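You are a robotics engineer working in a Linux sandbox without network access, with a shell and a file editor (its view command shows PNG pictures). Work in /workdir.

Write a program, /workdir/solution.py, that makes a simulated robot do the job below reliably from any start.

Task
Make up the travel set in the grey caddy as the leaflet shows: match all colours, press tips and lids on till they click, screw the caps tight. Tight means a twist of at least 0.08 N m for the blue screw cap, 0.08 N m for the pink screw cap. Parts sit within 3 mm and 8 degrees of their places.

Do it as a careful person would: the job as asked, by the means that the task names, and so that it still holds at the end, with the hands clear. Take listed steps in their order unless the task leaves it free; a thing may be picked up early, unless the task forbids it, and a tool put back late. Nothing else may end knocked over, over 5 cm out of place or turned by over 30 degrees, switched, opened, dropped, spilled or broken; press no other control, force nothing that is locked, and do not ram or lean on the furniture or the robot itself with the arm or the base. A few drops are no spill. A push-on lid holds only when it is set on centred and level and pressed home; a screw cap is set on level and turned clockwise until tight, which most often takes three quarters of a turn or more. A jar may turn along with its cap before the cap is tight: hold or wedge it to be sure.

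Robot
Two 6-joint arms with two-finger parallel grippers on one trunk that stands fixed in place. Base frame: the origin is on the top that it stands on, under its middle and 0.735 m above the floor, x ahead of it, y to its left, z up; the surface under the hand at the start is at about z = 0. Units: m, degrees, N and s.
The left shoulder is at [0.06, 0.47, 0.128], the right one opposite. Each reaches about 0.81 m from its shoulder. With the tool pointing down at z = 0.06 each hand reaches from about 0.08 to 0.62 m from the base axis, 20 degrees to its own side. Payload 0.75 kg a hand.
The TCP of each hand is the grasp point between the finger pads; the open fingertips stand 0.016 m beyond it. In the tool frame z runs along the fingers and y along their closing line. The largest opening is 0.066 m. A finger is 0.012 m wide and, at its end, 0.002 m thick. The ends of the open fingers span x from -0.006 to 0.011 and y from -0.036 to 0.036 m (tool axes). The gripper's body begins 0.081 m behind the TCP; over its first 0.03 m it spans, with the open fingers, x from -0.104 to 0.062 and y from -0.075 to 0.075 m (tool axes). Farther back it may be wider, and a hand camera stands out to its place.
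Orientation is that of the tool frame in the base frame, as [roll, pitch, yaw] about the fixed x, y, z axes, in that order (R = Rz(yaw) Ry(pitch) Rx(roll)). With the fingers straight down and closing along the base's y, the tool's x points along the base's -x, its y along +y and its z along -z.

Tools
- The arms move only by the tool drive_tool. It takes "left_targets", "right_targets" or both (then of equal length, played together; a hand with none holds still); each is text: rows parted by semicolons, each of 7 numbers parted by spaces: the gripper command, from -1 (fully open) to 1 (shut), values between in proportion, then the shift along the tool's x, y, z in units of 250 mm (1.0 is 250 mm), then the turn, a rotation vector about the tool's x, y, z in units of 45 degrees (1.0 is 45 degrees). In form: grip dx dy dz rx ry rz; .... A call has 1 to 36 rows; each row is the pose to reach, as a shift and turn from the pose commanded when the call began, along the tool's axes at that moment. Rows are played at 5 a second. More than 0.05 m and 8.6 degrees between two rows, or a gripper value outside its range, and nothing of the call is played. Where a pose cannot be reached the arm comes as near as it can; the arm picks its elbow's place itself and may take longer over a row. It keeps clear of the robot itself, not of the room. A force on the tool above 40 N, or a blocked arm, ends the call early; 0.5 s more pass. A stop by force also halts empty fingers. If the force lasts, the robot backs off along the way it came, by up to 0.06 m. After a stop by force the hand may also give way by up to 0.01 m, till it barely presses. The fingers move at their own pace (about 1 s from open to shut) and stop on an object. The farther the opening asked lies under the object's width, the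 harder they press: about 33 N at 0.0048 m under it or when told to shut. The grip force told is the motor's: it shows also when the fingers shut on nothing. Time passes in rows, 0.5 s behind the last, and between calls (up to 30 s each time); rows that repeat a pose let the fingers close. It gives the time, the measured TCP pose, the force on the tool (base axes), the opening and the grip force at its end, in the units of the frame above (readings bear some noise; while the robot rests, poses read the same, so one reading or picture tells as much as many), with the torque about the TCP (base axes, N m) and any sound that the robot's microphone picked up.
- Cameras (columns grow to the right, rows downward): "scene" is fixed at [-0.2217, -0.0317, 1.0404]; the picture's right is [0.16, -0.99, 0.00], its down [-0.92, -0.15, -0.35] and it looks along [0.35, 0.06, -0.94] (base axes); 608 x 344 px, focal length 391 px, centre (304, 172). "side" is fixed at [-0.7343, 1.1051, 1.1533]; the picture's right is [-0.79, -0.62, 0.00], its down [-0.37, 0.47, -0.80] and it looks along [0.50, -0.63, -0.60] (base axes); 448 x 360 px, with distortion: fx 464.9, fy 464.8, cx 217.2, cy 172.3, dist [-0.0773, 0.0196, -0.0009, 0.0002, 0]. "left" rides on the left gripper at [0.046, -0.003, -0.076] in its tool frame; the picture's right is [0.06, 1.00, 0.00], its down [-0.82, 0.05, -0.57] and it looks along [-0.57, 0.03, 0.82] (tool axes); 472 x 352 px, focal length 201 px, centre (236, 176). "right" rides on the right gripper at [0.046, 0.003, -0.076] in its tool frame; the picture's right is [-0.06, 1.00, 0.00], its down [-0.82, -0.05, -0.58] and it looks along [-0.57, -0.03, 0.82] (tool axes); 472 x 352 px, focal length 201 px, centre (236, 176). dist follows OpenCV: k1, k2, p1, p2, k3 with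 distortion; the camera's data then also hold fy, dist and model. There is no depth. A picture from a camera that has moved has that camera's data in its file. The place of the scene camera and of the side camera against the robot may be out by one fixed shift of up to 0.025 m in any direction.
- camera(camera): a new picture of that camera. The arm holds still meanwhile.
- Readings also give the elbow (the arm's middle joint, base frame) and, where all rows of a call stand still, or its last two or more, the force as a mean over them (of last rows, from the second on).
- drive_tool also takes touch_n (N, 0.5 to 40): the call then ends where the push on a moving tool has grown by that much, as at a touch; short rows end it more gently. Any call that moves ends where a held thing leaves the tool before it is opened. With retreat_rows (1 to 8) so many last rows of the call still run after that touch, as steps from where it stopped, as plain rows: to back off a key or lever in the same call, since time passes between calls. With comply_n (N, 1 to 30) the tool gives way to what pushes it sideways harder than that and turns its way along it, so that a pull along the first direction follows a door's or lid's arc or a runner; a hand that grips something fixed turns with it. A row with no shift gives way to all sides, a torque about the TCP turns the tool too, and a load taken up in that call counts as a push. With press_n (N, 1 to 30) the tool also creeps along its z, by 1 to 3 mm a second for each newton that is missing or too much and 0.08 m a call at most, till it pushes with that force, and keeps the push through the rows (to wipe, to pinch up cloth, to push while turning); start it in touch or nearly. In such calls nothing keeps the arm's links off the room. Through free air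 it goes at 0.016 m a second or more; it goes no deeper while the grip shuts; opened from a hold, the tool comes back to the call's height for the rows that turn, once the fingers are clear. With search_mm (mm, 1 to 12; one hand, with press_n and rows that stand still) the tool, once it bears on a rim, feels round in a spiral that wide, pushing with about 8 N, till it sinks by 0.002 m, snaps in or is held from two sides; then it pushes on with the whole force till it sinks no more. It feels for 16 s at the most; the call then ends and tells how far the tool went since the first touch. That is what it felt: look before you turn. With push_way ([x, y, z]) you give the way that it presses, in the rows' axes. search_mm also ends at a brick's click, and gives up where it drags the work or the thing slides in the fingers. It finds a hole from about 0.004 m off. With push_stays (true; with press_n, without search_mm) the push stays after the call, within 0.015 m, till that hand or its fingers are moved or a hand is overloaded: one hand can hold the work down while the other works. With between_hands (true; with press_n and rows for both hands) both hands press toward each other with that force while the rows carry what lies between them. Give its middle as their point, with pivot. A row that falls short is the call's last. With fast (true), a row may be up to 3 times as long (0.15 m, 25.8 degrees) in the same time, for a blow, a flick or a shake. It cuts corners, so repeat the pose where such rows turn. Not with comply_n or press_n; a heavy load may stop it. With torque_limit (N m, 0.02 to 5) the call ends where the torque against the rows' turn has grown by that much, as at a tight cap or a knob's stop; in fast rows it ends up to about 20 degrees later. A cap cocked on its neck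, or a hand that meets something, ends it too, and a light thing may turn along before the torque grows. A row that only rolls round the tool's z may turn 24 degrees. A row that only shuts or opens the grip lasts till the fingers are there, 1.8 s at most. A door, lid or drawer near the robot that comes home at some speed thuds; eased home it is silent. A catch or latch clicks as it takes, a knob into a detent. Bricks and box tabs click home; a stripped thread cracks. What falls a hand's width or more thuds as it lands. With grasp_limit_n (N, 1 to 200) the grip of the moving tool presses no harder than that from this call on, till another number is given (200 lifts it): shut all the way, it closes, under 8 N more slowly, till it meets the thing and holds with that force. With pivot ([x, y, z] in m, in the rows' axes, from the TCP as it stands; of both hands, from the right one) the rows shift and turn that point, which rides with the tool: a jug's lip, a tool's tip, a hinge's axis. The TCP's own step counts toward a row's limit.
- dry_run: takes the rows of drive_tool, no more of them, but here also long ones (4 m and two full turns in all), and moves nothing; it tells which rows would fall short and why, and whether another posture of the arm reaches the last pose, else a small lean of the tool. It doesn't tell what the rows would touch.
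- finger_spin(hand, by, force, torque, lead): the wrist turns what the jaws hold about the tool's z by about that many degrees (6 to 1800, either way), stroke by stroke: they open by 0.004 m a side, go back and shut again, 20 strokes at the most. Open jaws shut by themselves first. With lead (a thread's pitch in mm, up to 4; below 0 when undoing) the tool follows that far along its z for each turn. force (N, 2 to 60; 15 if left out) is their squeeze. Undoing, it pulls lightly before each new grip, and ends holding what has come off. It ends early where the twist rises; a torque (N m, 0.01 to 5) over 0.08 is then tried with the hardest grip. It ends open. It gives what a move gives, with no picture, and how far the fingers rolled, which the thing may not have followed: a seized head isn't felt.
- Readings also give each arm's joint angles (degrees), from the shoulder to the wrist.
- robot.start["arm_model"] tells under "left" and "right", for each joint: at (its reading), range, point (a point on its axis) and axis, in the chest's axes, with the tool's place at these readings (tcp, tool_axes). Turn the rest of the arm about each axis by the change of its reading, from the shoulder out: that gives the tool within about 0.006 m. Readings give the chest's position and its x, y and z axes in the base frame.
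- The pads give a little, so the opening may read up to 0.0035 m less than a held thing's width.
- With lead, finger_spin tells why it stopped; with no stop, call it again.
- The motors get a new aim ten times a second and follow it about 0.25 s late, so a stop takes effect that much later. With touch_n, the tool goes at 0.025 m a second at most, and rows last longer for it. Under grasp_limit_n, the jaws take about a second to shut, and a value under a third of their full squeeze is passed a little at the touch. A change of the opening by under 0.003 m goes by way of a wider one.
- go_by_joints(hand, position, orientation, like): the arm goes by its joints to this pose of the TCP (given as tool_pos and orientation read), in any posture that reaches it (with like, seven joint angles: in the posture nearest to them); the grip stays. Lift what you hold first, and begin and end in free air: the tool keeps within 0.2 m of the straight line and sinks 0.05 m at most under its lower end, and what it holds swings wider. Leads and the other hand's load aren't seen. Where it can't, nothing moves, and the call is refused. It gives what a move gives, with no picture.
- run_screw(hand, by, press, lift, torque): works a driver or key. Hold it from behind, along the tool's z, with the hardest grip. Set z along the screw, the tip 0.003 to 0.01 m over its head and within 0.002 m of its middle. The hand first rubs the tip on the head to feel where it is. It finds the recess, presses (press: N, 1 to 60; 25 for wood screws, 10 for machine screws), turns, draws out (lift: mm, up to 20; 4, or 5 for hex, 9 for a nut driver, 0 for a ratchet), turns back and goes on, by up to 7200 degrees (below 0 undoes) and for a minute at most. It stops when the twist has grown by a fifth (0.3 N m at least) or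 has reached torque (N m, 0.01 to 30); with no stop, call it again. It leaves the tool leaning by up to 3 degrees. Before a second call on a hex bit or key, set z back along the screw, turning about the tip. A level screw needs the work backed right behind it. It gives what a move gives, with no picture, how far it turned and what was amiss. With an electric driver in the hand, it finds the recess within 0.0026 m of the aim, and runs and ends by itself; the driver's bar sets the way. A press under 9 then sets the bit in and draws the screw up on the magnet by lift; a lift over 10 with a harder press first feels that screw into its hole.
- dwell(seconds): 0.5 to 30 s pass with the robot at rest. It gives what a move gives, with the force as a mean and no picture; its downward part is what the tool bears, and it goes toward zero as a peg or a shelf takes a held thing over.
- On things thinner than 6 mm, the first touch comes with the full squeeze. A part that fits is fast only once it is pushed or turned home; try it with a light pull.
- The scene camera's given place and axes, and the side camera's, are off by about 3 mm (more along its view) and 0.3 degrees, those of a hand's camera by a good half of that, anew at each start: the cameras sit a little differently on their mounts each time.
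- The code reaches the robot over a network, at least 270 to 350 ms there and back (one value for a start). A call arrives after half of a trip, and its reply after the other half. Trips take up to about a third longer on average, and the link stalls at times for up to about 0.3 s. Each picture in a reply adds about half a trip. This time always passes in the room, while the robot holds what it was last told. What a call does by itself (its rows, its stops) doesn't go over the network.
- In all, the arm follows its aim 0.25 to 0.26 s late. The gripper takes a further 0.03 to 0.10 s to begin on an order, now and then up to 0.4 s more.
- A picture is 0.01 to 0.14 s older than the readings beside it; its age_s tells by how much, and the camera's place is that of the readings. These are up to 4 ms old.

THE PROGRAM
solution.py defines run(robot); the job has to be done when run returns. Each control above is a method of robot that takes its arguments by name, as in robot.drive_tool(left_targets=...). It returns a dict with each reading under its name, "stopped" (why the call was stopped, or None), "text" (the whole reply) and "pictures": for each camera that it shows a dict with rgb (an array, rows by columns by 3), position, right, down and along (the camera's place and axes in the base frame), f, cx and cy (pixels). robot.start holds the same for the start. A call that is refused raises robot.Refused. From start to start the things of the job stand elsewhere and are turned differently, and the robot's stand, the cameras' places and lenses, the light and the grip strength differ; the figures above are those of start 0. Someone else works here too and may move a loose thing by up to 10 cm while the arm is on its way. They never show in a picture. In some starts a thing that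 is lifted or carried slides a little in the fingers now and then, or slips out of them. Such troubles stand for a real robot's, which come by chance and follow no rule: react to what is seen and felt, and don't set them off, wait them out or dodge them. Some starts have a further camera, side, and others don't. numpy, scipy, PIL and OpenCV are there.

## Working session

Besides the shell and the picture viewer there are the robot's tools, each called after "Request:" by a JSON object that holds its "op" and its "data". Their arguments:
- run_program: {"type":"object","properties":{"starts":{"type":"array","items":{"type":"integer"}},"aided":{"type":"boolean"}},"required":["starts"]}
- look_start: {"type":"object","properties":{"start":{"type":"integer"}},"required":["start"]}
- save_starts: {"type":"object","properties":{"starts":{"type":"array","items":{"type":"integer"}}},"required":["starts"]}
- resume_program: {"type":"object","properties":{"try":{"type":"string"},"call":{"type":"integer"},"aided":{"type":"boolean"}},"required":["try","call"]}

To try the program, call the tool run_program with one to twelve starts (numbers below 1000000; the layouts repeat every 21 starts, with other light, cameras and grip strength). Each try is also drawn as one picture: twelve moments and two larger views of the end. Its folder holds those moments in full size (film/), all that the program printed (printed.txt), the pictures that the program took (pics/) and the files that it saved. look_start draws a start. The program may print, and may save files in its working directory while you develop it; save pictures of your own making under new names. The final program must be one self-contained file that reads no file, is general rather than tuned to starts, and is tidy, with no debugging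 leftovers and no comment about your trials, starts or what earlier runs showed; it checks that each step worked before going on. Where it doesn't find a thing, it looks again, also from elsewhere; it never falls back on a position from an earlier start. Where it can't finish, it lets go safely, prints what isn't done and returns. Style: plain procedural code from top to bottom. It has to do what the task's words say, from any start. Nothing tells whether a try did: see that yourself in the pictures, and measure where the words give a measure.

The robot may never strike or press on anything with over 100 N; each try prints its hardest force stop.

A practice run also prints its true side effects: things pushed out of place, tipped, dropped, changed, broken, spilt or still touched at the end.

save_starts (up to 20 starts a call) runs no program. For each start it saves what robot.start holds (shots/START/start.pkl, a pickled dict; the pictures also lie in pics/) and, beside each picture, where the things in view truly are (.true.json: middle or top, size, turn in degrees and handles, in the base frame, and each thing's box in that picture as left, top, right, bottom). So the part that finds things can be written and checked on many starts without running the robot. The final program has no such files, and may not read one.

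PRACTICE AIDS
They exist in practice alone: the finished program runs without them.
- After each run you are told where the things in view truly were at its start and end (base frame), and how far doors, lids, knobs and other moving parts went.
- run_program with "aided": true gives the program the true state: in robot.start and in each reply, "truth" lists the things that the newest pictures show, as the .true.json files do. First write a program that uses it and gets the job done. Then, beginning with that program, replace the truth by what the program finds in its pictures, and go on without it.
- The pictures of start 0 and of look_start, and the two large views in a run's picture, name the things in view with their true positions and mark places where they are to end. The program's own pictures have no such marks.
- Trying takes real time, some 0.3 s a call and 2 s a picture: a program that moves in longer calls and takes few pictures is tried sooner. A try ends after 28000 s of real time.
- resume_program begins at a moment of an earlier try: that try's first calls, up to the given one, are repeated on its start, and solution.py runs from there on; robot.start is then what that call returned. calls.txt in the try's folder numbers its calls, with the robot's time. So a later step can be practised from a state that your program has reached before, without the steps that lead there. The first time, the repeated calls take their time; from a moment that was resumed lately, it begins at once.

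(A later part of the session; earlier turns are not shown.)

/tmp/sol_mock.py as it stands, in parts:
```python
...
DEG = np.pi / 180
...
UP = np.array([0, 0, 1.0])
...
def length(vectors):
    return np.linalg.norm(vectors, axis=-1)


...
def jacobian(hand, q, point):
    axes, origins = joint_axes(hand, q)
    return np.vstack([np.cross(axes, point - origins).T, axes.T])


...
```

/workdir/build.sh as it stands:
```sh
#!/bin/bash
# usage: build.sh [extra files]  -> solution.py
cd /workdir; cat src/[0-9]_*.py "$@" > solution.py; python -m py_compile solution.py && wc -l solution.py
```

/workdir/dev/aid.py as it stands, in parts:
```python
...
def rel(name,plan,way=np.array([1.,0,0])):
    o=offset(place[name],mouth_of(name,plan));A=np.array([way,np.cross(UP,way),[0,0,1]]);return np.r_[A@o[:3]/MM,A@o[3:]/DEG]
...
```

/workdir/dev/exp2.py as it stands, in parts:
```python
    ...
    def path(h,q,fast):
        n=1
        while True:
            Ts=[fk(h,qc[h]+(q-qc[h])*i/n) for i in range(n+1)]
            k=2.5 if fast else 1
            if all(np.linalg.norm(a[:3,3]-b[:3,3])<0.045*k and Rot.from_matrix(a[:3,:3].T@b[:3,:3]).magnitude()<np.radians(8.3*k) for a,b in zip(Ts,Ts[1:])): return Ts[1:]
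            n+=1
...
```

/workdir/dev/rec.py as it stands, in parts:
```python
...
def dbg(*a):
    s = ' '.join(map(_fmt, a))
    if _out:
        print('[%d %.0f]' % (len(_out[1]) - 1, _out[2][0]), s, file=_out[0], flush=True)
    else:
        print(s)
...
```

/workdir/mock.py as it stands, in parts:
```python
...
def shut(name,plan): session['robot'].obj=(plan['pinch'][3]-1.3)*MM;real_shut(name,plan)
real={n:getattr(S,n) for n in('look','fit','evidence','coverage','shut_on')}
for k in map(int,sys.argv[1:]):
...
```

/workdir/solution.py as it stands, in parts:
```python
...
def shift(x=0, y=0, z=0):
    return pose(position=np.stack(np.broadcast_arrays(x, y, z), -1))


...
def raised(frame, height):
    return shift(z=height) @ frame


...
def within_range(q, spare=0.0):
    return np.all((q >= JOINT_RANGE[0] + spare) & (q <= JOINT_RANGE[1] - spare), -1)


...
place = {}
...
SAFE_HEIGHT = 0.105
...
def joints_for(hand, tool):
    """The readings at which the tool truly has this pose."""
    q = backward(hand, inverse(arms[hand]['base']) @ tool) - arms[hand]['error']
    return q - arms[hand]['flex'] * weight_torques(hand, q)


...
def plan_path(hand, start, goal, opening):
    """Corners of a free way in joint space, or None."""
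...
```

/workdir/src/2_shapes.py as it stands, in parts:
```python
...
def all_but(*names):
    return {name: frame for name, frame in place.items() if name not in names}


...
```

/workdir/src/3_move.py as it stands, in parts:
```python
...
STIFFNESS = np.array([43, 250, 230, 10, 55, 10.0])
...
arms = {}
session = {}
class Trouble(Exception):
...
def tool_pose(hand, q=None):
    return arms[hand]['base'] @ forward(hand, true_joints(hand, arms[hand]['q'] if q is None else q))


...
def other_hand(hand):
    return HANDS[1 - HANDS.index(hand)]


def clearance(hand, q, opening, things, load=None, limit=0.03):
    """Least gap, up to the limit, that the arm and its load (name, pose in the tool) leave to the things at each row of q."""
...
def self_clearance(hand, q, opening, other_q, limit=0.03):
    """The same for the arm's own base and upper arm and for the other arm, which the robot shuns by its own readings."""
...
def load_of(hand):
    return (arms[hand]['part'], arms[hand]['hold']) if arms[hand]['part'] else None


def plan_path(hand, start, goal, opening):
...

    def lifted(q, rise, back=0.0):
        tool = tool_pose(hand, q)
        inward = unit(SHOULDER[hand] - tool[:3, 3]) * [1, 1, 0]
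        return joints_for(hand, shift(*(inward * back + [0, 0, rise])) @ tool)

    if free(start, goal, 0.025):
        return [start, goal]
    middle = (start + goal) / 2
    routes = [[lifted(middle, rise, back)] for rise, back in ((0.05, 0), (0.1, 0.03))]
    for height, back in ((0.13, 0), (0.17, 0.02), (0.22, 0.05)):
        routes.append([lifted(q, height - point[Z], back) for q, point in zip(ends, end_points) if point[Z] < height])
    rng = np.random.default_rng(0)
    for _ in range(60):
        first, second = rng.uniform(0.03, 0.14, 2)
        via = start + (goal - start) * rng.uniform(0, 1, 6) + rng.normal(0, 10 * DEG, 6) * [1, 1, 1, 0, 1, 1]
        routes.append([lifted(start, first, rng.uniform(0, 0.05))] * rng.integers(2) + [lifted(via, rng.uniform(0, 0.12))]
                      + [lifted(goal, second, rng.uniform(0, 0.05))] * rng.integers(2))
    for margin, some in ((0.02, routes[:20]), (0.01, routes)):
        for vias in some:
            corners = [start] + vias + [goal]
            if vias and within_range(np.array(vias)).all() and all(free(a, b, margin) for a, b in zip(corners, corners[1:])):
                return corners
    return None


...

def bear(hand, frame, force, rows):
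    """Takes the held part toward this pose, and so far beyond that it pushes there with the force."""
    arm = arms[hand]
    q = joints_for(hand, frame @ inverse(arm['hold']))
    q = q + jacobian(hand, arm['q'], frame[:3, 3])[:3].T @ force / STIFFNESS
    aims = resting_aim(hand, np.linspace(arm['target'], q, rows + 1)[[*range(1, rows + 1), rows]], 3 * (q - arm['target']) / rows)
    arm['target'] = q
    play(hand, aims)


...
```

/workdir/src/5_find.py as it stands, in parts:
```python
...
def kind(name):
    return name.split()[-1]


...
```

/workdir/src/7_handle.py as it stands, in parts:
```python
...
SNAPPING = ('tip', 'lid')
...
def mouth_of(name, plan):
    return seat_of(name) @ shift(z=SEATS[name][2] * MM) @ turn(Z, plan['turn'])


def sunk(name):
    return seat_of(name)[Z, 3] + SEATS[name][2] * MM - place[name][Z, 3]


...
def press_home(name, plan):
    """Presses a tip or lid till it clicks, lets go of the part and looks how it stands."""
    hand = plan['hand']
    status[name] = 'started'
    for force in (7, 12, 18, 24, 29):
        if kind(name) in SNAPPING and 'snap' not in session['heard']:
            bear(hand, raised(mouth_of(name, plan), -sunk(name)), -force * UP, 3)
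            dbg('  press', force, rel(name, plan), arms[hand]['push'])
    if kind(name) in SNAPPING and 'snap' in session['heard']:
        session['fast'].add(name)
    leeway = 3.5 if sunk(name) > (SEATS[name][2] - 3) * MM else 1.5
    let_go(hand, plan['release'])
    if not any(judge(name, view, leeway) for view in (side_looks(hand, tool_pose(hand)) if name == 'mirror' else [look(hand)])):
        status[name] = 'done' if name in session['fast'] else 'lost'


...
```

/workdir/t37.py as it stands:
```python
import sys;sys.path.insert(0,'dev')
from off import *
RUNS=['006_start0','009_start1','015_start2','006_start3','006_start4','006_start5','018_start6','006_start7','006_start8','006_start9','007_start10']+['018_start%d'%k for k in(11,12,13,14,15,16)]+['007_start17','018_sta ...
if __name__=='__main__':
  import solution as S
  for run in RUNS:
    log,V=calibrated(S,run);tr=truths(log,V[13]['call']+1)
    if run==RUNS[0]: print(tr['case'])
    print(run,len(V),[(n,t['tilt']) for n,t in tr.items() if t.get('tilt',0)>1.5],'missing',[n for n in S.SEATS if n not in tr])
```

```bash
cd /workdir && cat > /tmp/patch_dbg.py <<'E'
import re
s=open('mock.py').read()
if 'WHY' not in s:
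    s=s.replace("real={n:","""real_plan=S.plan_path
def pp(hand,start,goal,opening):
    r=real_plan(hand,start,goal,opening)
    if r is None and os.environ.get('WHY'):
        load,things=load_of(hand),all_but(arms[hand]['part'])
        print('WHY',[f.name+':%d'%f.lineno for f in traceback.extract_stack()[-5:-1]],'start',tool_pose(hand,start)[:3,3]*1000,'goal',tool_pose(hand,goal)[:3,3]*1000,goal/DEG,'open',opening)
        for nm,q in(('start',start),('goal',goal)):
            print('  ',nm,{n:round(1000*clearance(hand,q,opening,{n:f},load)[0],1) for n,f in things.items() if clearance(hand,q,opening,{n:f},load)[0]<0.015},'self',1000*self_clearance(hand,q,opening,arms[other_hand(hand)]['q']))
    return r
S.plan_path=pp
real={n:""")
    open('mock.py','w').write(s)
E
python /tmp/patch_dbg.py; export OMP_NUM_THREADS=1 OPENBLAS_NUM_THREADS=1; (WHY=1 python mock.py 6 9 12 14 > /tmp/m1.txt 2>&1 & WHY=1 python mock.py 7 15 18 > /tmp/m2.txt 2>&1; wait); cat /tmp/m1.txt /tmp/m2.txt | grep -v "^[a-z]* [a-z]*: " | cut -c1-260
```

```text
WHY ['work_on:2042', 'deliver:1825', 'insert:1768', 'travel:581'] start [369.88 428.28  48.03] goal [161.6   64.95 153.22] [  60.45   22.01   83.96   34.     91.69 -125.64] open 0.0247
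   start {} self [30.]
   goal {} self [30.]
6 sim 675 s, 367 calls, 116 looks, cpu 26 [] [('pink bottle', Trouble('there is no free way for the left arm'))] [('left', np.int64(13)), ('left', np.int64(13))]
WHY ['work_on:2046', 'push_again:1835', 'grip:1631', 'travel:581'] start [183.49 106.86 -45.83] goal [194.35  58.73 135.5 ] [72.3  16.25 86.31 -0.41 77.95 62.05] open 0.028999999999999998
   start {'table': np.float64(-57.4), 'caddy': np.float64(12.2), 'left board': np.float64(-24.2)} self [30.]
   goal {} self [30.]
9 sim 641 s, 348 calls, 106 looks, cpu 29 [] [('blue tip', Trouble('there is no free way for the left arm'))] [('left', np.int64(13)), ('left', np.int64(13))]
WHY ['work_on:2046', 'push_again:1835', 'grip:1631', 'travel:581'] start [154.58  52.38 -49.84] goal [177.69  10.54 135.5 ] [77.94 25.55 73.02 -6.07 81.99 70.91] open 0.028999999999999998
   start {'table': np.float64(-65.4), 'leaflet': np.float64(-18.6), 'left board': np.float64(-19.5), 'applicator': np.float64(11.2)} self [30.]
   goal {} self [30.]
12 sim 681 s, 366 calls, 114 looks, cpu 34 [] [('blue tip', Trouble('there is no free way for the left arm'))] [('left', np.int64(13)), ('left', np.int64(13))]
WHY ['work_on:2046', 'push_again:1835', 'grip:1631', 'travel:581'] start [ 103.18    8.74 -117.16] goal [118.49 -58.08 135.5 ] [83.59 38.44 50.69 -0.8  93.71 89.45] open 0.028999999999999998
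   start {'table': np.float64(-83.4), 'leaflet': np.float64(1.2), 'left board': np.float64(-23.8), 'applicator': np.float64(-11.0), 'pink cap': np.float64(13.9), 'white lid': np.float64(-26.3)} self [30.]
   goal {} self [30.]
14 sim 676 s, 363 calls, 113 looks, cpu 30 [] [('blue tip', Trouble('there is no free way for the left arm'))] [('left', np.int64(13)), ('right', np.int64(13))]
WHY ['push_again:1835', 'grip:1630', 'park:643', 'travel:581'] start [145.38  76.66 -92.32] goal [270. 400. 200.] [ 17.55 -25.9  120.08   2.08  85.25  -0.03] open 0.021000012
   start {'table': np.float64(-65.7), 'leaflet': np.float64(-46.6), 'left board': np.float64(-19.4)} self [30.]
   goal {} self [30.]
WHY ['work_on:2042', 'deliver:1817', 'grip:1631', 'travel:581'] start [145.39  76.65 -52.29] goal [242.44  -6.96 121.18] [ 68.5   32.53  62.64   1.97  84.27 -89.21] open 0.028999999999999998
   start {'table': np.float64(-60.0), 'leaflet': np.float64(-26.7), 'left board': np.float64(-33.2), 'applicator': np.float64(0.6)} self [30.]
   goal {} self [30.]
7 sim 676 s, 362 calls, 113 looks, cpu 37 [] [('blue tip', Trouble('there is no free way for the left arm')), ('pink tip', Trouble('there is no free way for the left arm'))] [('left', np.int64(13)), ('left', np.int64(13))]
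WHY ['work_on:2046', 'push_again:1835', 'grip:1631', 'travel:581'] start [ 163.22   46.66 -114.21] goal [164.8  -27.01 135.5 ] [ 76.8   31.91  60.95   1.72  89.61 -72.28] open 0.028999999999999998
   start {'table': np.float64(-65.6), 'leaflet': np.float64(-47.0), 'caddy': np.float64(-23.2), 'left board': np.float64(-13.3), 'blue bottle': np.float64(-7.9)} self [30.]
   goal {} self [30.]
WHY ['work_on:2046', 'push_again:1835', 'grip:1631', 'travel:581'] start [163.23  46.65 -74.17] goal [169.05 -24.37 135.5 ] [ 76.24  31.47  61.7    1.83  89.26 107.15] open 0.028999999999999998
   start {'table': np.float64(-60.3), 'leaflet': np.float64(-27.1), 'caddy': np.float64(12.0), 'left board': np.float64(-32.3), 'blue bottle': np.float64(-4.3), 'blue tip': np.float64(1.5)} self [30.]
   goal {} self [30.]
15 sim 639 s, 345 calls, 106 looks, cpu 40 [] [('pink tip', Trouble('there is no free way for the left arm')), ('pink tip', Trouble('there is no free way for the left arm'))] [('left', np.int64(13)), ('left', np.int64(13))]
WHY ['work_on:2042', 'deliver:1825', 'insert:1768', 'travel:581'] start [334.4  320.    45.82] goal [162.8  -39.6  130.57] [ 59.36  27.94  91.06  69.61  67.81 -99.4 ] open 0.0097
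   start {} self [30.]
   goal {} self [30.]
WHY ['work_on:2046', 'push_again:1835', 'grip:1631', 'travel:581'] start [ 146.81   25.32 -109.36] goal [155.79 -43.91 135.5 ] [ 80.06  35.47  54.25  -2.37  88.71 104.42] open 0.028999999999999998
   start {'table': np.float64(-70.1), 'leaflet': np.float64(-33.0), 'caddy': np.float64(6.1), 'left board': np.float64(-25.2)} self [30.]
   goal {} self [30.]
WHY ['work_on:2046', 'push_again:1835', 'grip:1631', 'travel:581'] start [146.82  25.3  -69.32] goal [151.16 -45.8  135.5 ] [ 80.63  35.77  53.72  -2.48  88.96 -75.01] open 0.028999999999999998
   start {'table': np.float64(-68.4), 'leaflet': np.float64(-13.3), 'caddy': np.float64(-20.8), 'left board': np.float64(-31.2), 'blue bottle': np.float64(-0.1)} self [30.]
   goal {} self [30.]
WHY ['push_again:1835', 'grip:1630', 'park:643', 'travel:581'] start [146.82  25.29 -29.3 ] goal [270. 400. 200.] [ 19.37 -26.25 120.38  -2.42  84.33   1.55] open 0.021000012
   start {'table': np.float64(-43.1), 'leaflet': np.float64(-14.1), 'caddy': np.float64(-12.0), 'left board': np.float64(-7.7), 'blue bottle': np.float64(0.3), 'blue tip': np.float64(13.5)} self [30.]
   goal {} self [30.]
18 sim 709 s, 381 calls, 121 looks, cpu 45 [] [('pink tip', Trouble('there is no free way for the left arm')), ('pink tip', Trouble('there is no free way for the left arm')), ('pink tip', Trouble('there is no free way for the left arm')), ('pink tip', Trouble(
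```

```bash
cd /workdir && grep -h -B1 "heard: \|snap" runs/019_start*/dbg.txt | grep -A1 "press" | head -5; grep -h -A1 "snap" runs/019_start*/dbg.txt | grep press | cut -c1-100; export OMP_NUM_THREADS=1 OPENBLAS_NUM_THREADS=1; V=1 WHY=1 python mock.py 6 2>&1 | grep -E "PLAN|WHY|start|goal" | cut -c1-330 | head -12
```

```text
[435 647]   press 7 [-0.32 -0.47 -7.12 -0.21  0.17  0.  ] 6.20
[436 648]    > drive_tool heard: snap
--
[359 530]   press 7 [-0.46 -0.79 -8.09 -0.1   0.22 -0.2 ] 9.70
[360 532]    > drive_tool heard: snap
[405 606]   press 7 [-0.32 -0.42 -9.1   0.03 -0.23  0.42] 10.40
[436 648]   press 12 [-0.19 -0.36 -8.23 -0.15  0.1   0.  ] 14.90
[132 202]   press 7 [ 0.57  1.18 -6.    0.18 -0.06  0.02] 6.60
[360 532]   press 12 [-0.22 -0.91 -9.09 -0.1   0.12 -0.1 ] 14.70
[483 711]   press 12 [-0.27 -0.44 -7.77 -0.45  0.51  0.26] 17.00
[396 620]   press 12 [-0.08 -0.46 -8.44 -0.14 -0.24  0.25] 15.00
[423 664]   press 12 [-0.22  0.24 -7.16  0.15 -0.23  0.2 ] 14.40
[404 623]   press 12 [ 0.16  0.29 -8.58  0.15  0.16 -0.49] 13.70
[432 667]   press 12 [ 0.45  0.63 -9.31  0.34 -0.11 -0.37] 17.00
PLAN blue bottle {'cost': np.float64(2.1026765385385655), 'hand': 'left', 'slant': np.float64(1.0471975511965976), 'spin': np.float64(4.71238898038469), 'opening': np.float64(0.044), 'release': np.float64(0.036000000000000004), 'turn': np.float64(-3.141591653589793)} (0, 38, 7, 26) from [ 42.86 237.83  21.83] 89.77017419515815
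PLAN pink bottle {'cost': np.float64(7.701877114722946), 'hand': 'left', 'slant': np.float64(-1.4660765716752369), 'spin': np.float64(1.5707963267948966), 'opening': np.float64(0.037000000000000005), 'release': np.float64(0.036000000000000004), 'turn': np.float64(1.5707973267948967), 'stop': array([[ 0.  , -0.64,  0.77,  0.33],
PLAN pink bottle {'cost': np.float64(2.0585493827427195), 'hand': 'left', 'slant': np.float64(0.8377580409572782), 'spin': np.float64(4.71238898038469), 'opening': np.float64(0.044), 'release': np.float64(0.036000000000000004), 'turn': np.float64(1.000000000139778e-06)} (0, 38, 7, 26) from [360.   420.    12.96] 90.0
WHY ['work_on:2042', 'deliver:1825', 'insert:1768', 'travel:581'] start [369.88 428.28  48.03] goal [161.6   64.95 153.22] [  60.45   22.01   83.96   34.     91.69 -125.64] open 0.0247
   start {} self [30.]
   goal {} self [30.]
PLAN pink bottle {'cost': np.float64(4.6984717134103136), 'hand': 'left', 'slant': np.float64(-0.6283185307179586), 'spin': np.float64(1.5707963267948966), 'opening': np.float64(0.044), 'release': np.float64(0.036000000000000004), 'turn': np.float64(1.5707973267948967)} (0, 38, 7, 26) from [360.   420.    12.96] 90.0
PLAN blue tip {'cost': np.float64(0.03077012268018092), 'hand': 'left', 'slant': np.float64(0.0), 'spin': np.float64(2.6179938779914944), 'opening': np.float64(0.028999999999999998), 'release': np.float64(0.020999999999999998), 'turn': np.float64(0.7853991633974484)} (0, 15.5, 3, 11) from [165.58 168.58  12.53] 0.074333867497533
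PLAN pink tip {'cost': np.float64(0.053551032565163914), 'hand': 'left', 'slant': np.float64(0.0), 'spin': np.float64(6.021385919380437), 'opening': np.float64(0.028999999999999998), 'release': np.float64(0.020999999999999998), 'turn': np.float64(-1.0471965511965973)} (0, 15.5, 3, 11) from [282.11 303.46  12.49] 0.01207728339419
PLAN blue cap {'cost': np.float64(0.06890168155168382), 'hand': 'left', 'slant': np.float64(0.0), 'spin': np.float64(0.0), 'opening': np.float64(0.040999999999999995), 'release': np.float64(0.033), 'turn': np.float64(0.7853991633974483)} (0, 21, 8, 23) from [215.56 360.61  23.53] 0.013256789359258165
==  blue cap started
PLAN pink cap {'cost': np.float64(0.3636902340544197), 'hand': 'left', 'slant': np.float64(-0.20943951023931956), 'spin': np.float64(3.6651914291880923), 'opening': np.float64(0.040999999999999995), 'release': np.float64(0.033), 'turn': np.float64(-3.6651904291880917)} (0, 21, 8, 23) from [ 94.24 338.65  25.15] 0.020604383026243
```

```bash
cd /workdir && python - <<'E'
s=open('mock.py').read()
s=s.replace("    if r is None and os.environ.get('WHY'):","    if r is None and os.environ.get('WHY'):\n        pickle.dump((place,arms,hand,start,goal,opening),open('/tmp/why_%d.pkl'%k,'wb')) if not os.path.exists('/tmp/why_%d.pkl'%k) else 0")
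open('mock.py','w').write(s)
E
export OMP_NUM_THREADS=1 OPENBLAS_NUM_THREADS=1; rm -f /tmp/why_*; (WHY=1 python mock.py 6 >/dev/null 2>&1 & WHY=1 python mock.py 18 > /dev/null 2>&1; wait); cat > t60.py <<'E'
import pickle,sys
import solution as S
from solution import *
np.set_printoptions(precision=0,suppress=True,linewidth=200)
for k in sys.argv[1:]:
    p,a,hand,start,goal,opening=pickle.load(open('/tmp/why_%s.pkl'%k,'rb'));place.update(p);arms.update(a)
    load,things=load_of(hand),all_but(arms[hand]['part'])
    print('start',start/DEG,'goal',goal/DEG)
    for rise in (0.04,0.08,0.12,0.17):
        q=joints_for(hand,raised(tool_pose(hand,start),rise));print(rise,q/DEG,within_range(q))
        Q=np.linspace(q,goal,14)
        print('  clr',clearance(hand,Q,opening,things,load)*1000,'self',self_clearance(hand,Q,opening,arms[other_hand(hand)]['q'])*1000,'safe',clearance(hand,Q,opening,{'table':shift(z=SAFE_HEIGHT-0.03)},load)*1000)
    print(plan_path(hand,start,goal,opening))
E
python t60.py 6 18
```

```text
start [ -4.  24. 103.  18.  88.  29.] goal [  60.   22.   84.   34.   92. -126.]
0.04 [ -4.  20. 101.  18.  94.  31.] True
  clr [ 30.  30.  30.  24.  -6. -54. -73. -55. -55. -31.   0.  30.  30.  30.] self [30. 30. 30. 30. 30. 30. 30. 30. 30. 30. 30. 30. 30. 30.] safe [-5. -4. -3. -2. -2. -2. -1.  1.  3.  6. 11. 17. 24. 30.]
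0.08 [ -4.  16.  98.  19. 100.  34.] True
  clr [ 30.  30.  30.  24.  -2. -50. -54. -55. -45. -23.   6.  30.  30.  30.] self [30. 30. 30. 30. 30. 30. 30. 30. 30. 30. 30. 30. 30. 30.] safe [30. 30. 30. 29. 27. 24. 22. 21. 20. 20. 21. 24. 27. 30.]
0.12 [ -4.  14.  94.  20. 106.  36.] True
  clr [ 30.  30.  30.  24.  -2. -34. -35. -52. -37. -16.  12.  30.  30.  30.] self [30. 30. 30. 30. 30. 30. 30. 30. 30. 30. 30. 30. 30. 30.] safe [30. 30. 30. 30. 30. 30. 30. 30. 30. 30. 30. 30. 30. 30.]
0.17 [ -4.  12.  87.  21. 115.  40.] True
  clr [ 30.  30.  30.  30.   9.  -7. -15. -40. -27.  -8.  18.  30.  30.  30.] self [30. 30. 30. 30. 30. 30. 30. 30. 30. 30. 30. 30. 30. 30.] safe [30. 30. 30. 30. 30. 30. 30. 30. 30. 30. 30. 30. 30. 30.]
None
start [ 22.  21. 104.   9.  84.  20.] goal [ 59.  28.  91.  70.  68. -99.]
0.04 [ 22.  17. 101.   9.  91.  22.] True
  clr [ 30.  30.  16. -11. -46. -68. -45. -45. -31. -17.  -0.  16.  29.  30.] self [30. 30. 30. 30. 30. 30. 30. 30. 30. 30. 30. 30. 30. 30.] safe [-5. -7. -9. -9. -9. -8. -5. -2.  2.  6. 11. 16. 23. 30.]
0.08 [22. 14. 97.  9. 97. 23.] True
  clr [ 30.  30.  22. -13. -47. -54. -32. -35. -22.  -9.   6.  19.  30.  30.] self [30. 30. 30. 30. 30. 30. 30. 30. 30. 30. 30. 30. 30. 30.] safe [30. 30. 26. 23. 20. 19. 18. 19. 19. 20. 22. 24. 27. 30.]
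0.12 [ 22.  11.  93.   9. 104.  25.] True
  clr [ 30.  30.  24. -14. -46. -40. -19. -25. -13.  -2.  12.  22.  30.  30.] self [30. 30. 30. 30. 30. 30. 30. 30. 30. 30. 30. 30. 30. 30.] safe [30. 30. 30. 30. 30. 30. 30. 30. 30. 30. 30. 30. 30. 30.]
0.17 [ 22.  10.  85.  10. 113.  27.] True
  clr [ 30.  30.  23. -17. -37. -24. -22. -14.  -4.   6.  16.  24.  30.  30.] self [30. 30. 30. 30. 30. 30. 30. 30. 30. 30. 30. 30. 30. 30.] safe [30. 30. 30. 30. 30. 30. 30. 30. 30. 30. 30. 30. 30. 30.]
None
```

```bash
cd /workdir && python - <<'E'
s=open('src/3_move.py').read()
old=s[s.index("    middle = (start + goal) / 2\n"):s.index("    for margin, some in")]
new='''    middle = (start + goal) / 2
    routes = [[lifted(middle, rise, back)] for rise, back in ((0.05, 0), (0.1, 0.03), (0.08, 0.1))]
    for height, back in ((0.13, 0), (0.17, 0.02), (0.22, 0.05)):
        first, last = ([lifted(q, height - point[Z], back)] * (point[Z] < height).item() for q, point in zip(ends, end_points))
        routes += [first + last, first + [lifted(middle, height - tool_pose(hand, middle)[Z, 3], 0.1)] + last]
    rng = np.random.default_rng(0)
    for _ in range(80):
        first, last = ([lifted(q, rng.uniform(0.03, 0.14), rng.uniform(0, 0.06))] * rng.integers(2) for q in ends)
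        via = start + (goal - start) * rng.uniform(0, 1, 6) + rng.normal(0, 10 * DEG, 6) * [1, 1, 1, 0, 1, 1]
        routes.append(first + [lifted(via, rng.uniform(0.14, 0.26) - tool_pose(hand, via)[Z, 3], rng.uniform(0, 0.14))] + last)
'''
s=s.replace(old,new)
open('src/3_move.py','w').write(s)
s=open('src/7_handle.py').read()
old=s[s.index("    for force in (7, 12, 18, 24, 29):"):s.index("    if kind(name) in SNAPPING and 'snap' in session['heard']:\n        session['fast'].add")]
new='''    for force in (7, 12, 18, 24, 29):
        if kind(name) in SNAPPING and 'snap' not in session['heard'] and length(give(hand, place[name], force * UP)[:3]) < 0.03:
            bear(hand, raised(mouth_of(name, plan), -sunk(name)), -force * UP, 3)
            dbg('  press', force, rel(name, plan), arms[hand]['push'])
'''
s=s.replace(old,new)
open('src/7_handle.py','w').write(s)
s=open('src/3_move.py').read()
s=s.replace('''def bear(hand, frame, force, rows):''','''def give(hand, frame, force):
    """How far the soft joints let the frame, which rides with the tool, yield to a force."""
    slopes = jacobian(hand, arms[hand]['q'], frame[:3, 3])
    return slopes @ (slopes[:3].T @ force / STIFFNESS)


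def bear(hand, frame, force, rows):''')
open('src/3_move.py','w').write(s)
E
./build.sh dev/rec.py dev/aid.py; python t60.py 6 18 | grep -v "clr\|True" | cut -c1-200
```

```text
2176 solution.py
start [ -4.  24. 103.  18.  88.  29.] goal [  60.   22.   84.   34.   92. -126.]
[array([-0.,  0.,  2.,  0.,  2.,  1.]), array([-0.,  0.,  2.,  0.,  2.,  1.]), array([ 0., -0.,  2.,  0.,  2., -2.]), array([ 1.,  0.,  1.,  1.,  2., -2.])]
start [ 22.  21. 104.   9.  84.  20.] goal [ 59.  28.  91.  70.  68. -99.]
[array([0., 0., 2., 0., 1., 0.]), array([0., 0., 2., 0., 2., 0.]), array([ 1., -0.,  2.,  1.,  2., -1.]), array([ 1.,  0.,  2.,  1.,  1., -2.]), array([ 1.,  0.,  2.,  1.,  1., -2.])]
```

Request:
{"op": "run_program", "data": {"starts": [1,2,5,6], "aided": true}}

```text
start 1: the program ran to its end; ended at 1059 s after 702 calls; force stops 0; side effects: none; picture: runs/020_start1/film.png
truly, at the start (base frame, m): travel caddy middle [0.14, -0.04, 0.014], turned -90.0 degrees; blue dropper bottle middle [0.23, 0.122, 0.041], turned 160.0 degrees; pink dropper bottle middle [-0.036, 0.183, 0.033], turned -28.0 degrees; flat lens case middle [0.023, -0.208, 0.012], turned -138.0 degrees; pocket mirror middle [0.214, -0.271, 0.037], turned -79.0 degrees; lens applicator middle [0.205, 0.175, 0.038], turned -90.0 degrees; blue dropper tip middle [0.168, 0.222, 0.02], turned -150.0 degrees; blue screw cap middle [0.173, 0.102, 0.024], turned 53.0 degrees; pink dropper tip middle [0.05, 0.331, 0.012], turned 135.0 degrees; pink screw cap middle [0.211, 0.254, 0.024], turned -35.0 degrees; white press lid middle [-0.004, -0.35, 0.006], turned 178.0 degrees; green press lid middle [0.237, 0.002, 0.006], turned 152.0 degrees; travel set leaflet middle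 [0.382, -0.03, 0.133], turned -91.0 degrees; first travel set parts board middle [0.14, 0.175, 0.01], turned -90.0 degrees; second travel set parts board middle [0.149, -0.284, 0.011], turned -79.0 degrees
truly, at the end (base frame, m): travel caddy middle [0.142, -0.04, 0.014], turned -91.0 degrees; blue dropper bottle middle [0.167, 0.016, 0.041], turned 89.0 degrees; pink dropper bottle middle [0.166, -0.038, 0.041], turned 86.0 degrees; flat lens case middle [0.117, -0.011, 0.031], turned -91.0 degrees; pocket mirror middle [0.167, -0.093, 0.039], turned -91.0 degrees; lens applicator middle [0.117, -0.091, 0.038], turned -105.0 degrees; blue dropper tip middle [0.167, 0.016, 0.079], turned -59.0 degrees; blue screw cap middle [0.167, 0.016, 0.079], turned 118.0 degrees; pink dropper tip middle [0.166, -0.038, 0.079], turned 37.0 degrees; pink screw cap middle [0.166, -0.038, 0.079], turned -140.0 degrees; white press lid middle [0.118, 0.007, 0.037], turned -11.0 degrees; green press lid middle [0.117, -0.029, 0.037], turned 106.0 degrees; second travel set parts board middle [0.149, -0.284, 0.011], turned -79.0 degrees; first travel set parts board middle [0.139, 0.176, 0.01], turned -90.0 degrees; travel set leaflet middle [0.383, -0.03, 0.133], turned -91.0 degrees
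pink tip: the fingers have missed the pink tip
pink tip: the pink tip is not where it was
pink tip: the pink tip is not where it was
pink tip: the pink tip is not where it was
pink tip: the fingers have missed the pink tip
pink tip: the fingers have missed the pink tip
white lid: the fingers do not get round the white lid
white lid: the right arm was stopped: out of reach
The travel set is made up.

start 2: the program ran to its end; ended at 876 s after 567 calls; force stops 0; side effects: none; picture: runs/020_start2/film.png
truly, at the start (base frame, m): travel caddy middle [0.137, -0.044, 0.014], turned -84.0 degrees; blue dropper bottle middle [0.137, 0.098, 0.041], turned 47.0 degrees; pink dropper bottle middle [0.043, 0.226, 0.041], turned 75.0 degrees; flat lens case middle [0.256, -0.341, 0.009], turned -110.0 degrees; pocket mirror middle [0.206, -0.245, 0.037], turned -90.0 degrees; lens applicator middle [0.205, 0.175, 0.038], turned -90.0 degrees; blue dropper tip middle [0.23, -0.038, 0.012], turned -80.0 degrees; blue screw cap middle [0.223, 0.237, 0.024], turned 46.0 degrees; pink dropper tip middle [0.231, -0.083, 0.012], turned -170.0 degrees; pink screw cap middle [0.118, 0.209, 0.024], turned 149.0 degrees; white press lid middle [-0.011, -0.106, 0.006], turned -77.0 degrees; green press lid middle [-0.031, -0.173, 0.006], turned 129.0 degrees; travel set leaflet middle [0.359, -0.035, 0.133], turned -90.0 degrees; first travel set parts board middle [0.14, 0.175, 0.01], turned -90.0 degrees; second travel set parts board middle [0.14, -0.245, 0.011], turned -90.0 degrees
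truly, at the end (base frame, m): travel caddy middle [0.138, -0.043, 0.014], turned -85.0 degrees; blue dropper bottle middle [0.157, 0.015, 0.041], turned -177.0 degrees; pink dropper bottle middle [0.162, -0.038, 0.041], turned -174.0 degrees; flat lens case middle [0.109, -0.017, 0.031], turned -85.0 degrees; pocket mirror middle [0.169, -0.092, 0.039], turned -85.0 degrees; lens applicator middle [0.119, -0.096, 0.038], turned -173.0 degrees; blue dropper tip middle [0.157, 0.015, 0.079], turned -28.0 degrees; blue screw cap middle [0.157, 0.015, 0.079], turned -52.0 degrees; pink dropper tip middle [0.24, 0.003, 0.012], turned -170.0 degrees; pink screw cap middle [0.118, 0.209, 0.024], turned 150.0 degrees; white press lid middle [0.108, 0.001, 0.037], turned 25.0 degrees; green press lid middle [0.111, -0.035, 0.037], turned 53.0 degrees; second travel set parts board middle [0.139, -0.245, 0.011], turned -90.0 degrees; first travel set parts board middle [0.14, 0.175, 0.01], turned -90.0 degrees; travel set leaflet middle [0.359, -0.035, 0.133], turned -90.0 degrees
pink tip: the pink tip is not where it was
pink tip: the fingers have missed the pink tip
pink tip: the fingers have missed the pink tip
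pink tip: the fingers have missed the pink tip
pink tip: the fingers have missed the pink tip
pink tip: the fingers have missed the pink tip
case: the fingers have missed the case
case: the caddy does not show
pink tip: the fingers have missed the pink tip
pink tip: the fingers have missed the pink tip
pink tip: the pink tip is not where it was
Not done: pink tip, pink cap

start 5: the program ran to its end; ended at 1414 s after 913 calls; force stops 0; side effects: none; picture: runs/020_start5/film.png
truly, at the start (base frame, m): travel caddy middle [0.15, -0.051, 0.014], turned -90.0 degrees; blue dropper bottle middle [-0.055, 0.095, 0.033], turned 166.0 degrees; pink dropper bottle middle [0.094, 0.333, 0.033], turned -19.0 degrees; flat lens case middle [0.165, -0.343, 0.015], turned -28.0 degrees; pocket mirror middle [0.215, -0.249, 0.037], turned -89.0 degrees; lens applicator middle [0.205, 0.175, 0.038], turned -90.0 degrees; blue dropper tip middle [0.235, 0.042, 0.006], turned 9.0 degrees; blue screw cap middle [0.184, 0.056, 0.011], turned -179.0 degrees; pink dropper tip middle [0.239, 0.145, 0.02], turned -19.0 degrees; pink screw cap middle [0.22, 0.238, 0.024], turned -142.0 degrees; white press lid middle [0.246, -0.025, 0.006], turned 162.0 degrees; green press lid middle [-0.052, -0.241, 0.006], turned -61.0 degrees; travel set leaflet middle [0.391, -0.017, 0.133], turned -93.0 degrees; first travel set parts board middle [0.14, 0.175, 0.01], turned -90.0 degrees; second travel set parts board middle [0.149, -0.249, 0.011], turned -89.0 degrees
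truly, at the end (base frame, m): travel caddy middle [0.149, -0.047, 0.014], turned -90.0 degrees; blue dropper bottle middle [0.173, 0.01, 0.041], turned 90.0 degrees; pink dropper bottle middle [0.173, -0.045, 0.041], turned 89.0 degrees; flat lens case middle [0.124, -0.018, 0.031], turned -90.0 degrees; pocket mirror middle [0.176, -0.099, 0.039], turned -89.0 degrees; lens applicator middle [0.126, -0.099, 0.038], turned -169.0 degrees; blue dropper tip middle [0.164, 0.05, 0.007], turned -159.0 degrees; blue screw cap middle [0.173, 0.01, 0.079], turned -163.0 degrees; pink dropper tip middle [0.173, -0.045, 0.079], turned -109.0 degrees; pink screw cap middle [0.173, -0.045, 0.079], turned -151.0 degrees; white press lid middle [0.124, 0.0, 0.037], turned 33.0 degrees; green press lid middle [0.124, -0.036, 0.037], turned 85.0 degrees; second travel set parts board middle [0.148, -0.249, 0.011], turned -90.0 degrees; first travel set parts board middle [0.14, 0.175, 0.01], turned -90.0 degrees; travel set leaflet middle [0.391, -0.017, 0.133], turned -93.0 degrees
blue tip: the fingers have missed the blue tip
blue tip: the fingers have missed the blue tip
blue tip: the caddy does not show
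blue tip: the caddy does not show
blue cap: the blue cap does not go in
blue cap: the blue cap does not go in
blue cap: the caddy does not show
blue cap: the caddy does not show
case: the fingers do not get round the case
The travel set is made up.

start 6: the program ran to its end; ended at 1020 s after 656 calls; force stops 2, the hardest at 49 N; side effects: none; picture: runs/020_start6/film.png
truly, at the start (base frame, m): travel caddy middle [0.14, 0.06, 0.014], turned -90.0 degrees; blue dropper bottle middle [0.048, 0.239, 0.021], turned 0.0 degrees; pink dropper bottle middle [-0.028, 0.335, 0.013], turned 180.0 degrees; flat lens case middle [0.128, -0.303, 0.013], turned 43.0 degrees; pocket mirror middle [0.206, -0.197, 0.037], turned -97.0 degrees; lens applicator middle [0.187, 0.287, 0.038], turned -99.0 degrees; blue dropper tip middle [0.17, 0.169, 0.012], turned -5.0 degrees; blue screw cap middle [0.221, 0.36, 0.024], turned 179.0 degrees; pink dropper tip middle [0.287, 0.303, 0.012], turned -147.0 degrees; pink screw cap middle [0.1, 0.339, 0.024], turned -133.0 degrees; white press lid middle [0.141, -0.105, 0.014], turned 31.0 degrees; green press lid middle [0.147, -0.162, 0.014], turned 144.0 degrees; first travel set parts board middle [0.123, 0.298, 0.01], turned -99.0 degrees; travel set leaflet middle [0.377, 0.057, 0.133], turned -91.0 degrees; second travel set parts board middle [0.14, -0.189, 0.011], turned -97.0 degrees
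truly, at the end (base frame, m): travel caddy middle [0.142, 0.068, 0.014], turned -89.0 degrees; blue dropper bottle middle [0.165, 0.125, 0.041], turned -90.0 degrees; pink dropper bottle middle [0.166, 0.071, 0.041], turned -1.0 degrees; flat lens case middle [0.115, 0.096, 0.031], turned -89.0 degrees; pocket mirror middle [0.169, 0.016, 0.039], turned -88.0 degrees; lens applicator middle [0.118, 0.016, 0.038], turned 16.0 degrees; blue dropper tip middle [0.172, 0.164, 0.012], turned -11.0 degrees; blue screw cap middle [0.218, 0.363, 0.024], turned 179.0 degrees; pink dropper tip middle [0.166, 0.071, 0.079], turned -126.0 degrees; pink screw cap middle [0.166, 0.071, 0.079], turned 82.0 degrees; white press lid middle [0.115, 0.114, 0.037], turned 77.0 degrees; green press lid middle [0.116, 0.078, 0.037], turned 22.0 degrees; first travel set parts board middle [0.121, 0.299, 0.01], turned -99.0 degrees; second travel set parts board middle [0.14, -0.189, 0.011], turned -97.0 degrees; travel set leaflet middle [0.377, 0.057, 0.133], turned -91.0 degrees
blue bottle: the caddy does not show
blue tip: the blue tip cannot go in as it is held
blue tip: the fingers have missed the blue tip
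blue tip: the fingers have missed the blue tip
blue tip: the fingers have missed the blue tip
blue tip: the fingers have missed the blue tip
blue tip: the fingers have missed the blue tip
case: the case is not where it was
case: the fingers have missed the case
blue tip: the fingers have missed the blue tip
blue tip: the blue tip is not where it was
blue tip: the fingers have missed the blue tip
Not done: blue tip, blue cap
```

```bash
cd /workdir && grep -n "PLAN.*tip\|gripped\|TROUBLE\|loose .* tip\|  hold" runs/020_start2/dbg.txt | sed -n 5,50p | cut -c1-210
```

```text
75:[105 165] PLAN blue tip cost=0.03 hand=right slant=0.00 spin=0.00 opening=0.03 release=0.02 turn=0.79 (0 15.50 3 11) from [232.1 -39.4 13.1] 0.06
79:[110 177]   loose blue tip 0.81 40.52 [-0.6 0.0 -0.7 0.0 0.1 -0.0] tilt 0.02
80:[112 179]   loose blue tip 0.81 85.29 [0.4 -0.1 1.0 -0.0 -0.0 0.0] tilt 0.07
82:[114 181]   loose blue tip 0.78 129.14 [0.2 -0.1 0.7 -0.0 -0.0 -0.0] tilt 0.08
83:[115 183]   gripped 9.20
84:[115 183]   hold [-0.3 0.0 -1.3 -0.0 -0.1 0.4]
110:[134 210] PLAN pink tip cost=0.03 hand=right slant=0.00 spin=0.00 opening=0.03 release=0.02 turn=0.26 (0 15.50 3 11) from [233.0 -84.4 12.4] 0.04
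113:[138 218]   loose pink tip 0.00 0.00 [-0.0 0.0 0.3 0.1 0.1 -0.0] tilt 0.00
114:[138 218] TROUBLE pink tip the pink tip is not where it was
145:[155 246]   gripped 0.00
146:[155 246] TROUBLE pink tip the fingers have missed the pink tip
178:[173 272]   gripped 0.00
179:[173 272] TROUBLE pink tip the fingers have missed the pink tip
206:[188 297]   gripped 0.00
207:[188 297] TROUBLE pink tip the fingers have missed the pink tip
239:[207 327]   gripped 0.00
240:[207 327] TROUBLE pink tip the fingers have missed the pink tip
269:[224 353]   gripped 0.00
270:[224 353] TROUBLE pink tip the fingers have missed the pink tip
281:[236 374]   gripped 21.20
282:[236 374]   hold [0.6 -0.0 -1.9 0.0 -0.2 -0.1]
347:[278 434]   gripped 21.20
348:[278 434]   hold [1.4 -0.0 -2.7 0.0 0.1 0.2]
363:[296 466]   gripped 21.40
364:[296 466]   hold [0.1 -0.0 0.6 0.0 0.0 0.4]
381:[316 500]   gripped 21.40
382:[316 500]   hold [-1.2 0.0 0.0 0.0 -0.3 -0.1]
404:[337 529]   gripped 30.40
405:[337 529] TROUBLE case the fingers have missed the case
420:[354 556]   gripped 22.50
421:[354 556]   hold [0.1 0.1 -1.6 0.0 0.4 0.2]
425:[358 562] TROUBLE case the caddy does not show
439:[378 590]   gripped 22.50
440:[378 590]   hold [1.2 0.1 2.5 -0.0 0.2 -0.3]
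468:[405 631]   gripped 27.80
469:[405 631]   hold [0.8 0.0 -0.0 -0.0 0.3 -0.0]
502:[435 676]   gripped 28.10
503:[435 676]   hold [-0.4 -0.0 0.0 0.0 -0.4 -0.3]
536:[467 721]   gripped 2.80
537:[467 721]   hold [-0.0 0.0 -2.7 -0.0 -0.1 -0.0]
567:[499 768]   gripped 10.80
568:[499 768]   hold [0.8 -0.0 -1.3 0.1 0.1 0.4]
644:[539 826]   gripped 0.00
645:[539 826] TROUBLE pink tip the fingers have missed the pink tip
676:[556 852]   gripped 0.00
677:[556 852] TROUBLE pink tip the fingers have missed the pink tip
```

```bash
cd /workdir && sed -n 110,180p runs/020_start2/dbg.txt | cut -c1-190
```

```text
[134 210] PLAN pink tip cost=0.03 hand=right slant=0.00 spin=0.00 opening=0.03 release=0.02 turn=0.26 (0 15.50 3 11) from [233.0 -84.4 12.4] 0.04
[136 215]   caddy False 0.88 154.40 [-0.7 -0.3 0.2 -0.1 -0.0 0.0]
[136 215]   review pink tip 0.85 31.58 [-0.4 0.2 -0.7]
[138 218]   loose pink tip 0.00 0.00 [-0.0 0.0 0.3 0.1 0.1 -0.0] tilt 0.00
[138 218] TROUBLE pink tip the pink tip is not where it was
[139 220] ==  pink tip lost
[142 223]   caddy False 0.91 242.84 [0.2 -0.2 0.8 -0.3 -0.0 0.0]
[142 223]   host pink bottle 0.85 43.39 [-0.0 0.1 0.0 -0.4 -0.1 -0.0]
[142 223]   in seat pink tip 0.37 11.23 free 13.86 [-0.4 -0.0 -1.0 -6.1 -6.5 0.1] [0.1 0.0 2.3 -0.0 -0.0 0.0]
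[142 223]   hunt pink tip [232.6 -84.1 12.0] ([241.7 1.5 8.9] 0.67 0.94 10.61 1)
[145 227]   caddy False 0.90 283.93 [-0.3 0.4 0.9 -0.0 -0.5 -0.1]
[145 227]   host pink bottle 0.94 53.46 [-0.2 0.1 -0.0 -0.3 0.1 0.0]
[145 227]   in seat pink tip 0.44 15.82 free 13.33 [0.2 0.9 1.4 4.9 -1.0 -0.3] [0.1 0.1 -0.9 0.0 -0.0 -0.0]
[145 227]   TRUTH pink tip started in caddy [-37.9 105.7] (0.00 0.02) yaw -85.00 tilt 0
[145 227] ==  pink tip started
[148 238]   caddy False 0.88 232.59 [-0.2 -0.4 -0.1 0.0 0.0 -0.0]
[150 240]   caddy False 0.87 239.79 [0.1 -0.1 0.1 -0.0 0.1 0.0]
[150 240]   host pink bottle 0.77 32.17 [-0.3 0.1 -0.0 -0.5 -0.7 -0.0]
[150 240]   in seat pink tip 0.55 26.76 free 27.94 [-0.2 -0.6 -0.4 3.2 -2.5 0.1] [-0.3 -0.4 1.4 0.1 -0.3 0.0]
[152 242]   caddy False 0.87 239.79 [-0.0 -0.0 0.1 -0.0 0.1 0.0]
[152 242]   host pink bottle 0.81 36.42 [-0.3 0.1 -0.0 -0.5 -0.3 0.0]
[152 242]   in seat pink tip 0.55 26.52 free 27.79 [-0.6 -0.6 0.7 2.6 -2.6 0.0] [-0.1 -0.4 -0.4 0.1 -0.2 0.0]
[152 242]   caddy False 0.88 203.51 [0.0 -0.2 -0.4 0.1 0.0 0.0]
[152 242]   host pink bottle 0.84 40.51 [-0.3 0.1 -0.0 -0.5 -0.4 0.1]
[152 242]   in seat pink tip 0.43 20.94 free 26.14 [-1.4 0.2 1.3 0.7 -5.8 -0.0] [-0.3 -0.1 -0.2 0.0 -0.2 0.0]
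[153 244]     trim [0.3 -0.4 -0.7] [0.2 0.0 0.0]
[154 244]   caddy False 0.86 239.79 [-0.0 0.2 0.1 -0.0 0.1 -0.0]
[154 244]   host pink bottle 0.75 38.12 [-0.3 0.1 -0.0 -0.3 -0.3 0.0]
[154 244]   in seat pink tip 0.54 26.05 free 26.72 [-0.7 -0.6 0.8 2.6 -2.7 0.0] [-0.1 -0.3 -0.6 0.1 -0.2 -0.0]
[154 244]   caddy False 0.88 203.99 [0.0 -0.2 -0.4 0.1 0.0 0.0]
[154 244]   host pink bottle 0.84 40.51 [-0.3 0.1 -0.0 -0.5 -0.4 0.1]
[154 244]   in seat pink tip 0.45 22.14 free 26.14 [-1.3 0.2 1.3 0.8 -5.8 -0.0] [-0.3 -0.1 -0.1 0.0 -0.3 0.0]
[154 244]   caddy False 0.86 194.35 [-0.0 0.1 -0.2 -0.0 0.1 0.0]
[154 244]   host pink bottle 0.84 36.98 [-0.1 0.1 -0.0 -0.2 -0.5 -0.1]
[154 244]   in seat pink tip 0.42 23.94 free 29.15 [-2.5 0.9 1.3 -4.4 -8.6 -0.0] [0.2 -0.0 -0.4 0.0 0.3 -0.0]
[155 246]   gripped 0.00
[155 246] TROUBLE pink tip the fingers have missed the pink tip
[157 250] ==  pink tip lost
[160 252]   caddy False 0.97 308.27 [-0.2 0.3 -0.1 0.0 0.1 -0.1]
[160 252]   host pink bottle 0.76 27.96 [-0.1 0.1 -0.0 -0.1 -0.0 -0.1]
[160 252]   in seat pink tip 0.40 12.65 free 19.54 [-1.6 0.2 1.6 3.0 -6.5 -0.5] [-0.0 -0.0 -0.7 0.0 -0.1 0.0]
[160 252]   hunt pink tip [162.9 -41.0 40.0] ([239.4 0.5 8.7] 0.73 0.86 18.72 1)
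[163 256]   caddy False 0.95 219.99 [1.0 -1.3 0.7 -0.1 -0.3 0.1]
[163 256]   host pink bottle 0.94 44.02 [-0.3 0.1 0.0 0.1 -0.1 0.1]
[163 256]   in seat pink tip 0.53 22.21 free 24.28 [0.5 2.2 1.8 2.9 -3.1 1.2] [0.1 0.1 -1.5 0.1 -0.0 -0.0]
[163 256]   TRUTH pink tip started in caddy [-37.9 105.7] (0.00 0.02) yaw -85.00 tilt 0
[163 256] ==  pink tip started
[165 262]   caddy False 0.91 245.23 [0.0 2.0 -0.1 -0.1 -0.2 -0.1]
[167 265]   caddy False 0.97 261.21 [-0.4 0.1 0.3 -0.1 -0.2 -0.0]
[167 265]   host pink bottle 0.90 56.05 [-0.0 0.2 -0.0 -0.2 0.0 0.3]
[167 265]   in seat pink tip 0.57 27.74 free 26.91 [0.4 -0.0 0.8 1.5 1.4 0.0] [0.2 -0.2 -0.5 0.1 0.3 -0.0]
[169 267]   caddy False 0.97 261.21 [-0.0 0.0 0.3 -0.1 -0.2 0.0]
[169 267]   host pink bottle 0.88 48.75 [-0.0 0.2 -0.0 -0.2 -0.1 0.3]
[169 267]   in seat pink tip 0.57 27.86 free 26.97 [0.3 -0.0 0.5 1.6 1.5 0.0] [0.6 -0.1 0.1 0.1 0.5 -0.0]
[169 267]   caddy False 0.95 245.44 [0.1 -0.1 0.1 -0.2 -0.1 0.1]
[169 267]   host pink bottle 0.91 48.41 [-0.1 0.1 -0.0 -0.3 -0.2 0.1]
[169 267]   in seat pink tip 0.40 21.05 free 29.31 [0.5 0.3 0.2 -2.8 4.4 0.1] [0.6 -0.1 -0.5 -0.0 0.6 -0.0]
[170 269]     trim [-0.5 0.1 -2.5] [0.2 0.1 0.0]
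[171 270]     trim [0.3 0.1 -0.3] [-0.0 -0.1 -0.1]
[172 270]   caddy False 0.97 261.21 [-0.1 0.1 0.3 -0.1 -0.2 -0.1]
[172 270]   host pink bottle 0.88 47.25 [-0.0 0.2 -0.0 -0.2 -0.1 0.3]
[172 270]   in seat pink tip 0.57 27.87 free 27.65 [0.3 -0.0 0.5 1.9 1.5 0.1] [0.6 -0.1 0.1 0.1 0.4 -0.0]
[172 270]   caddy False 0.95 245.44 [0.1 -0.1 0.1 -0.2 -0.1 0.1]
[172 270]   host pink bottle 0.91 48.41 [-0.1 0.1 -0.0 -0.3 -0.2 0.1]
[172 270]   in seat pink tip 0.40 21.05 free 29.30 [0.5 0.3 0.2 -2.8 4.5 0.1] [0.6 -0.1 -0.5 -0.0 0.6 -0.0]
[172 270]   caddy False 0.94 241.76 [0.1 -0.2 0.1 -0.1 -0.2 0.0]
[172 270]   host pink bottle 0.84 46.23 [-0.1 0.2 -0.0 -0.1 -0.1 0.3]
[172 270]   in seat pink tip 0.22 12.40 free 31.99 [3.3 0.6 4.3 -0.3 8.6 -0.2] [0.5 0.0 -0.7 0.0 0.3 -0.0]
[173 272]   gripped 0.00
[173 272] TROUBLE pink tip the fingers have missed the pink tip
[175 275] ==  pink tip lost
```

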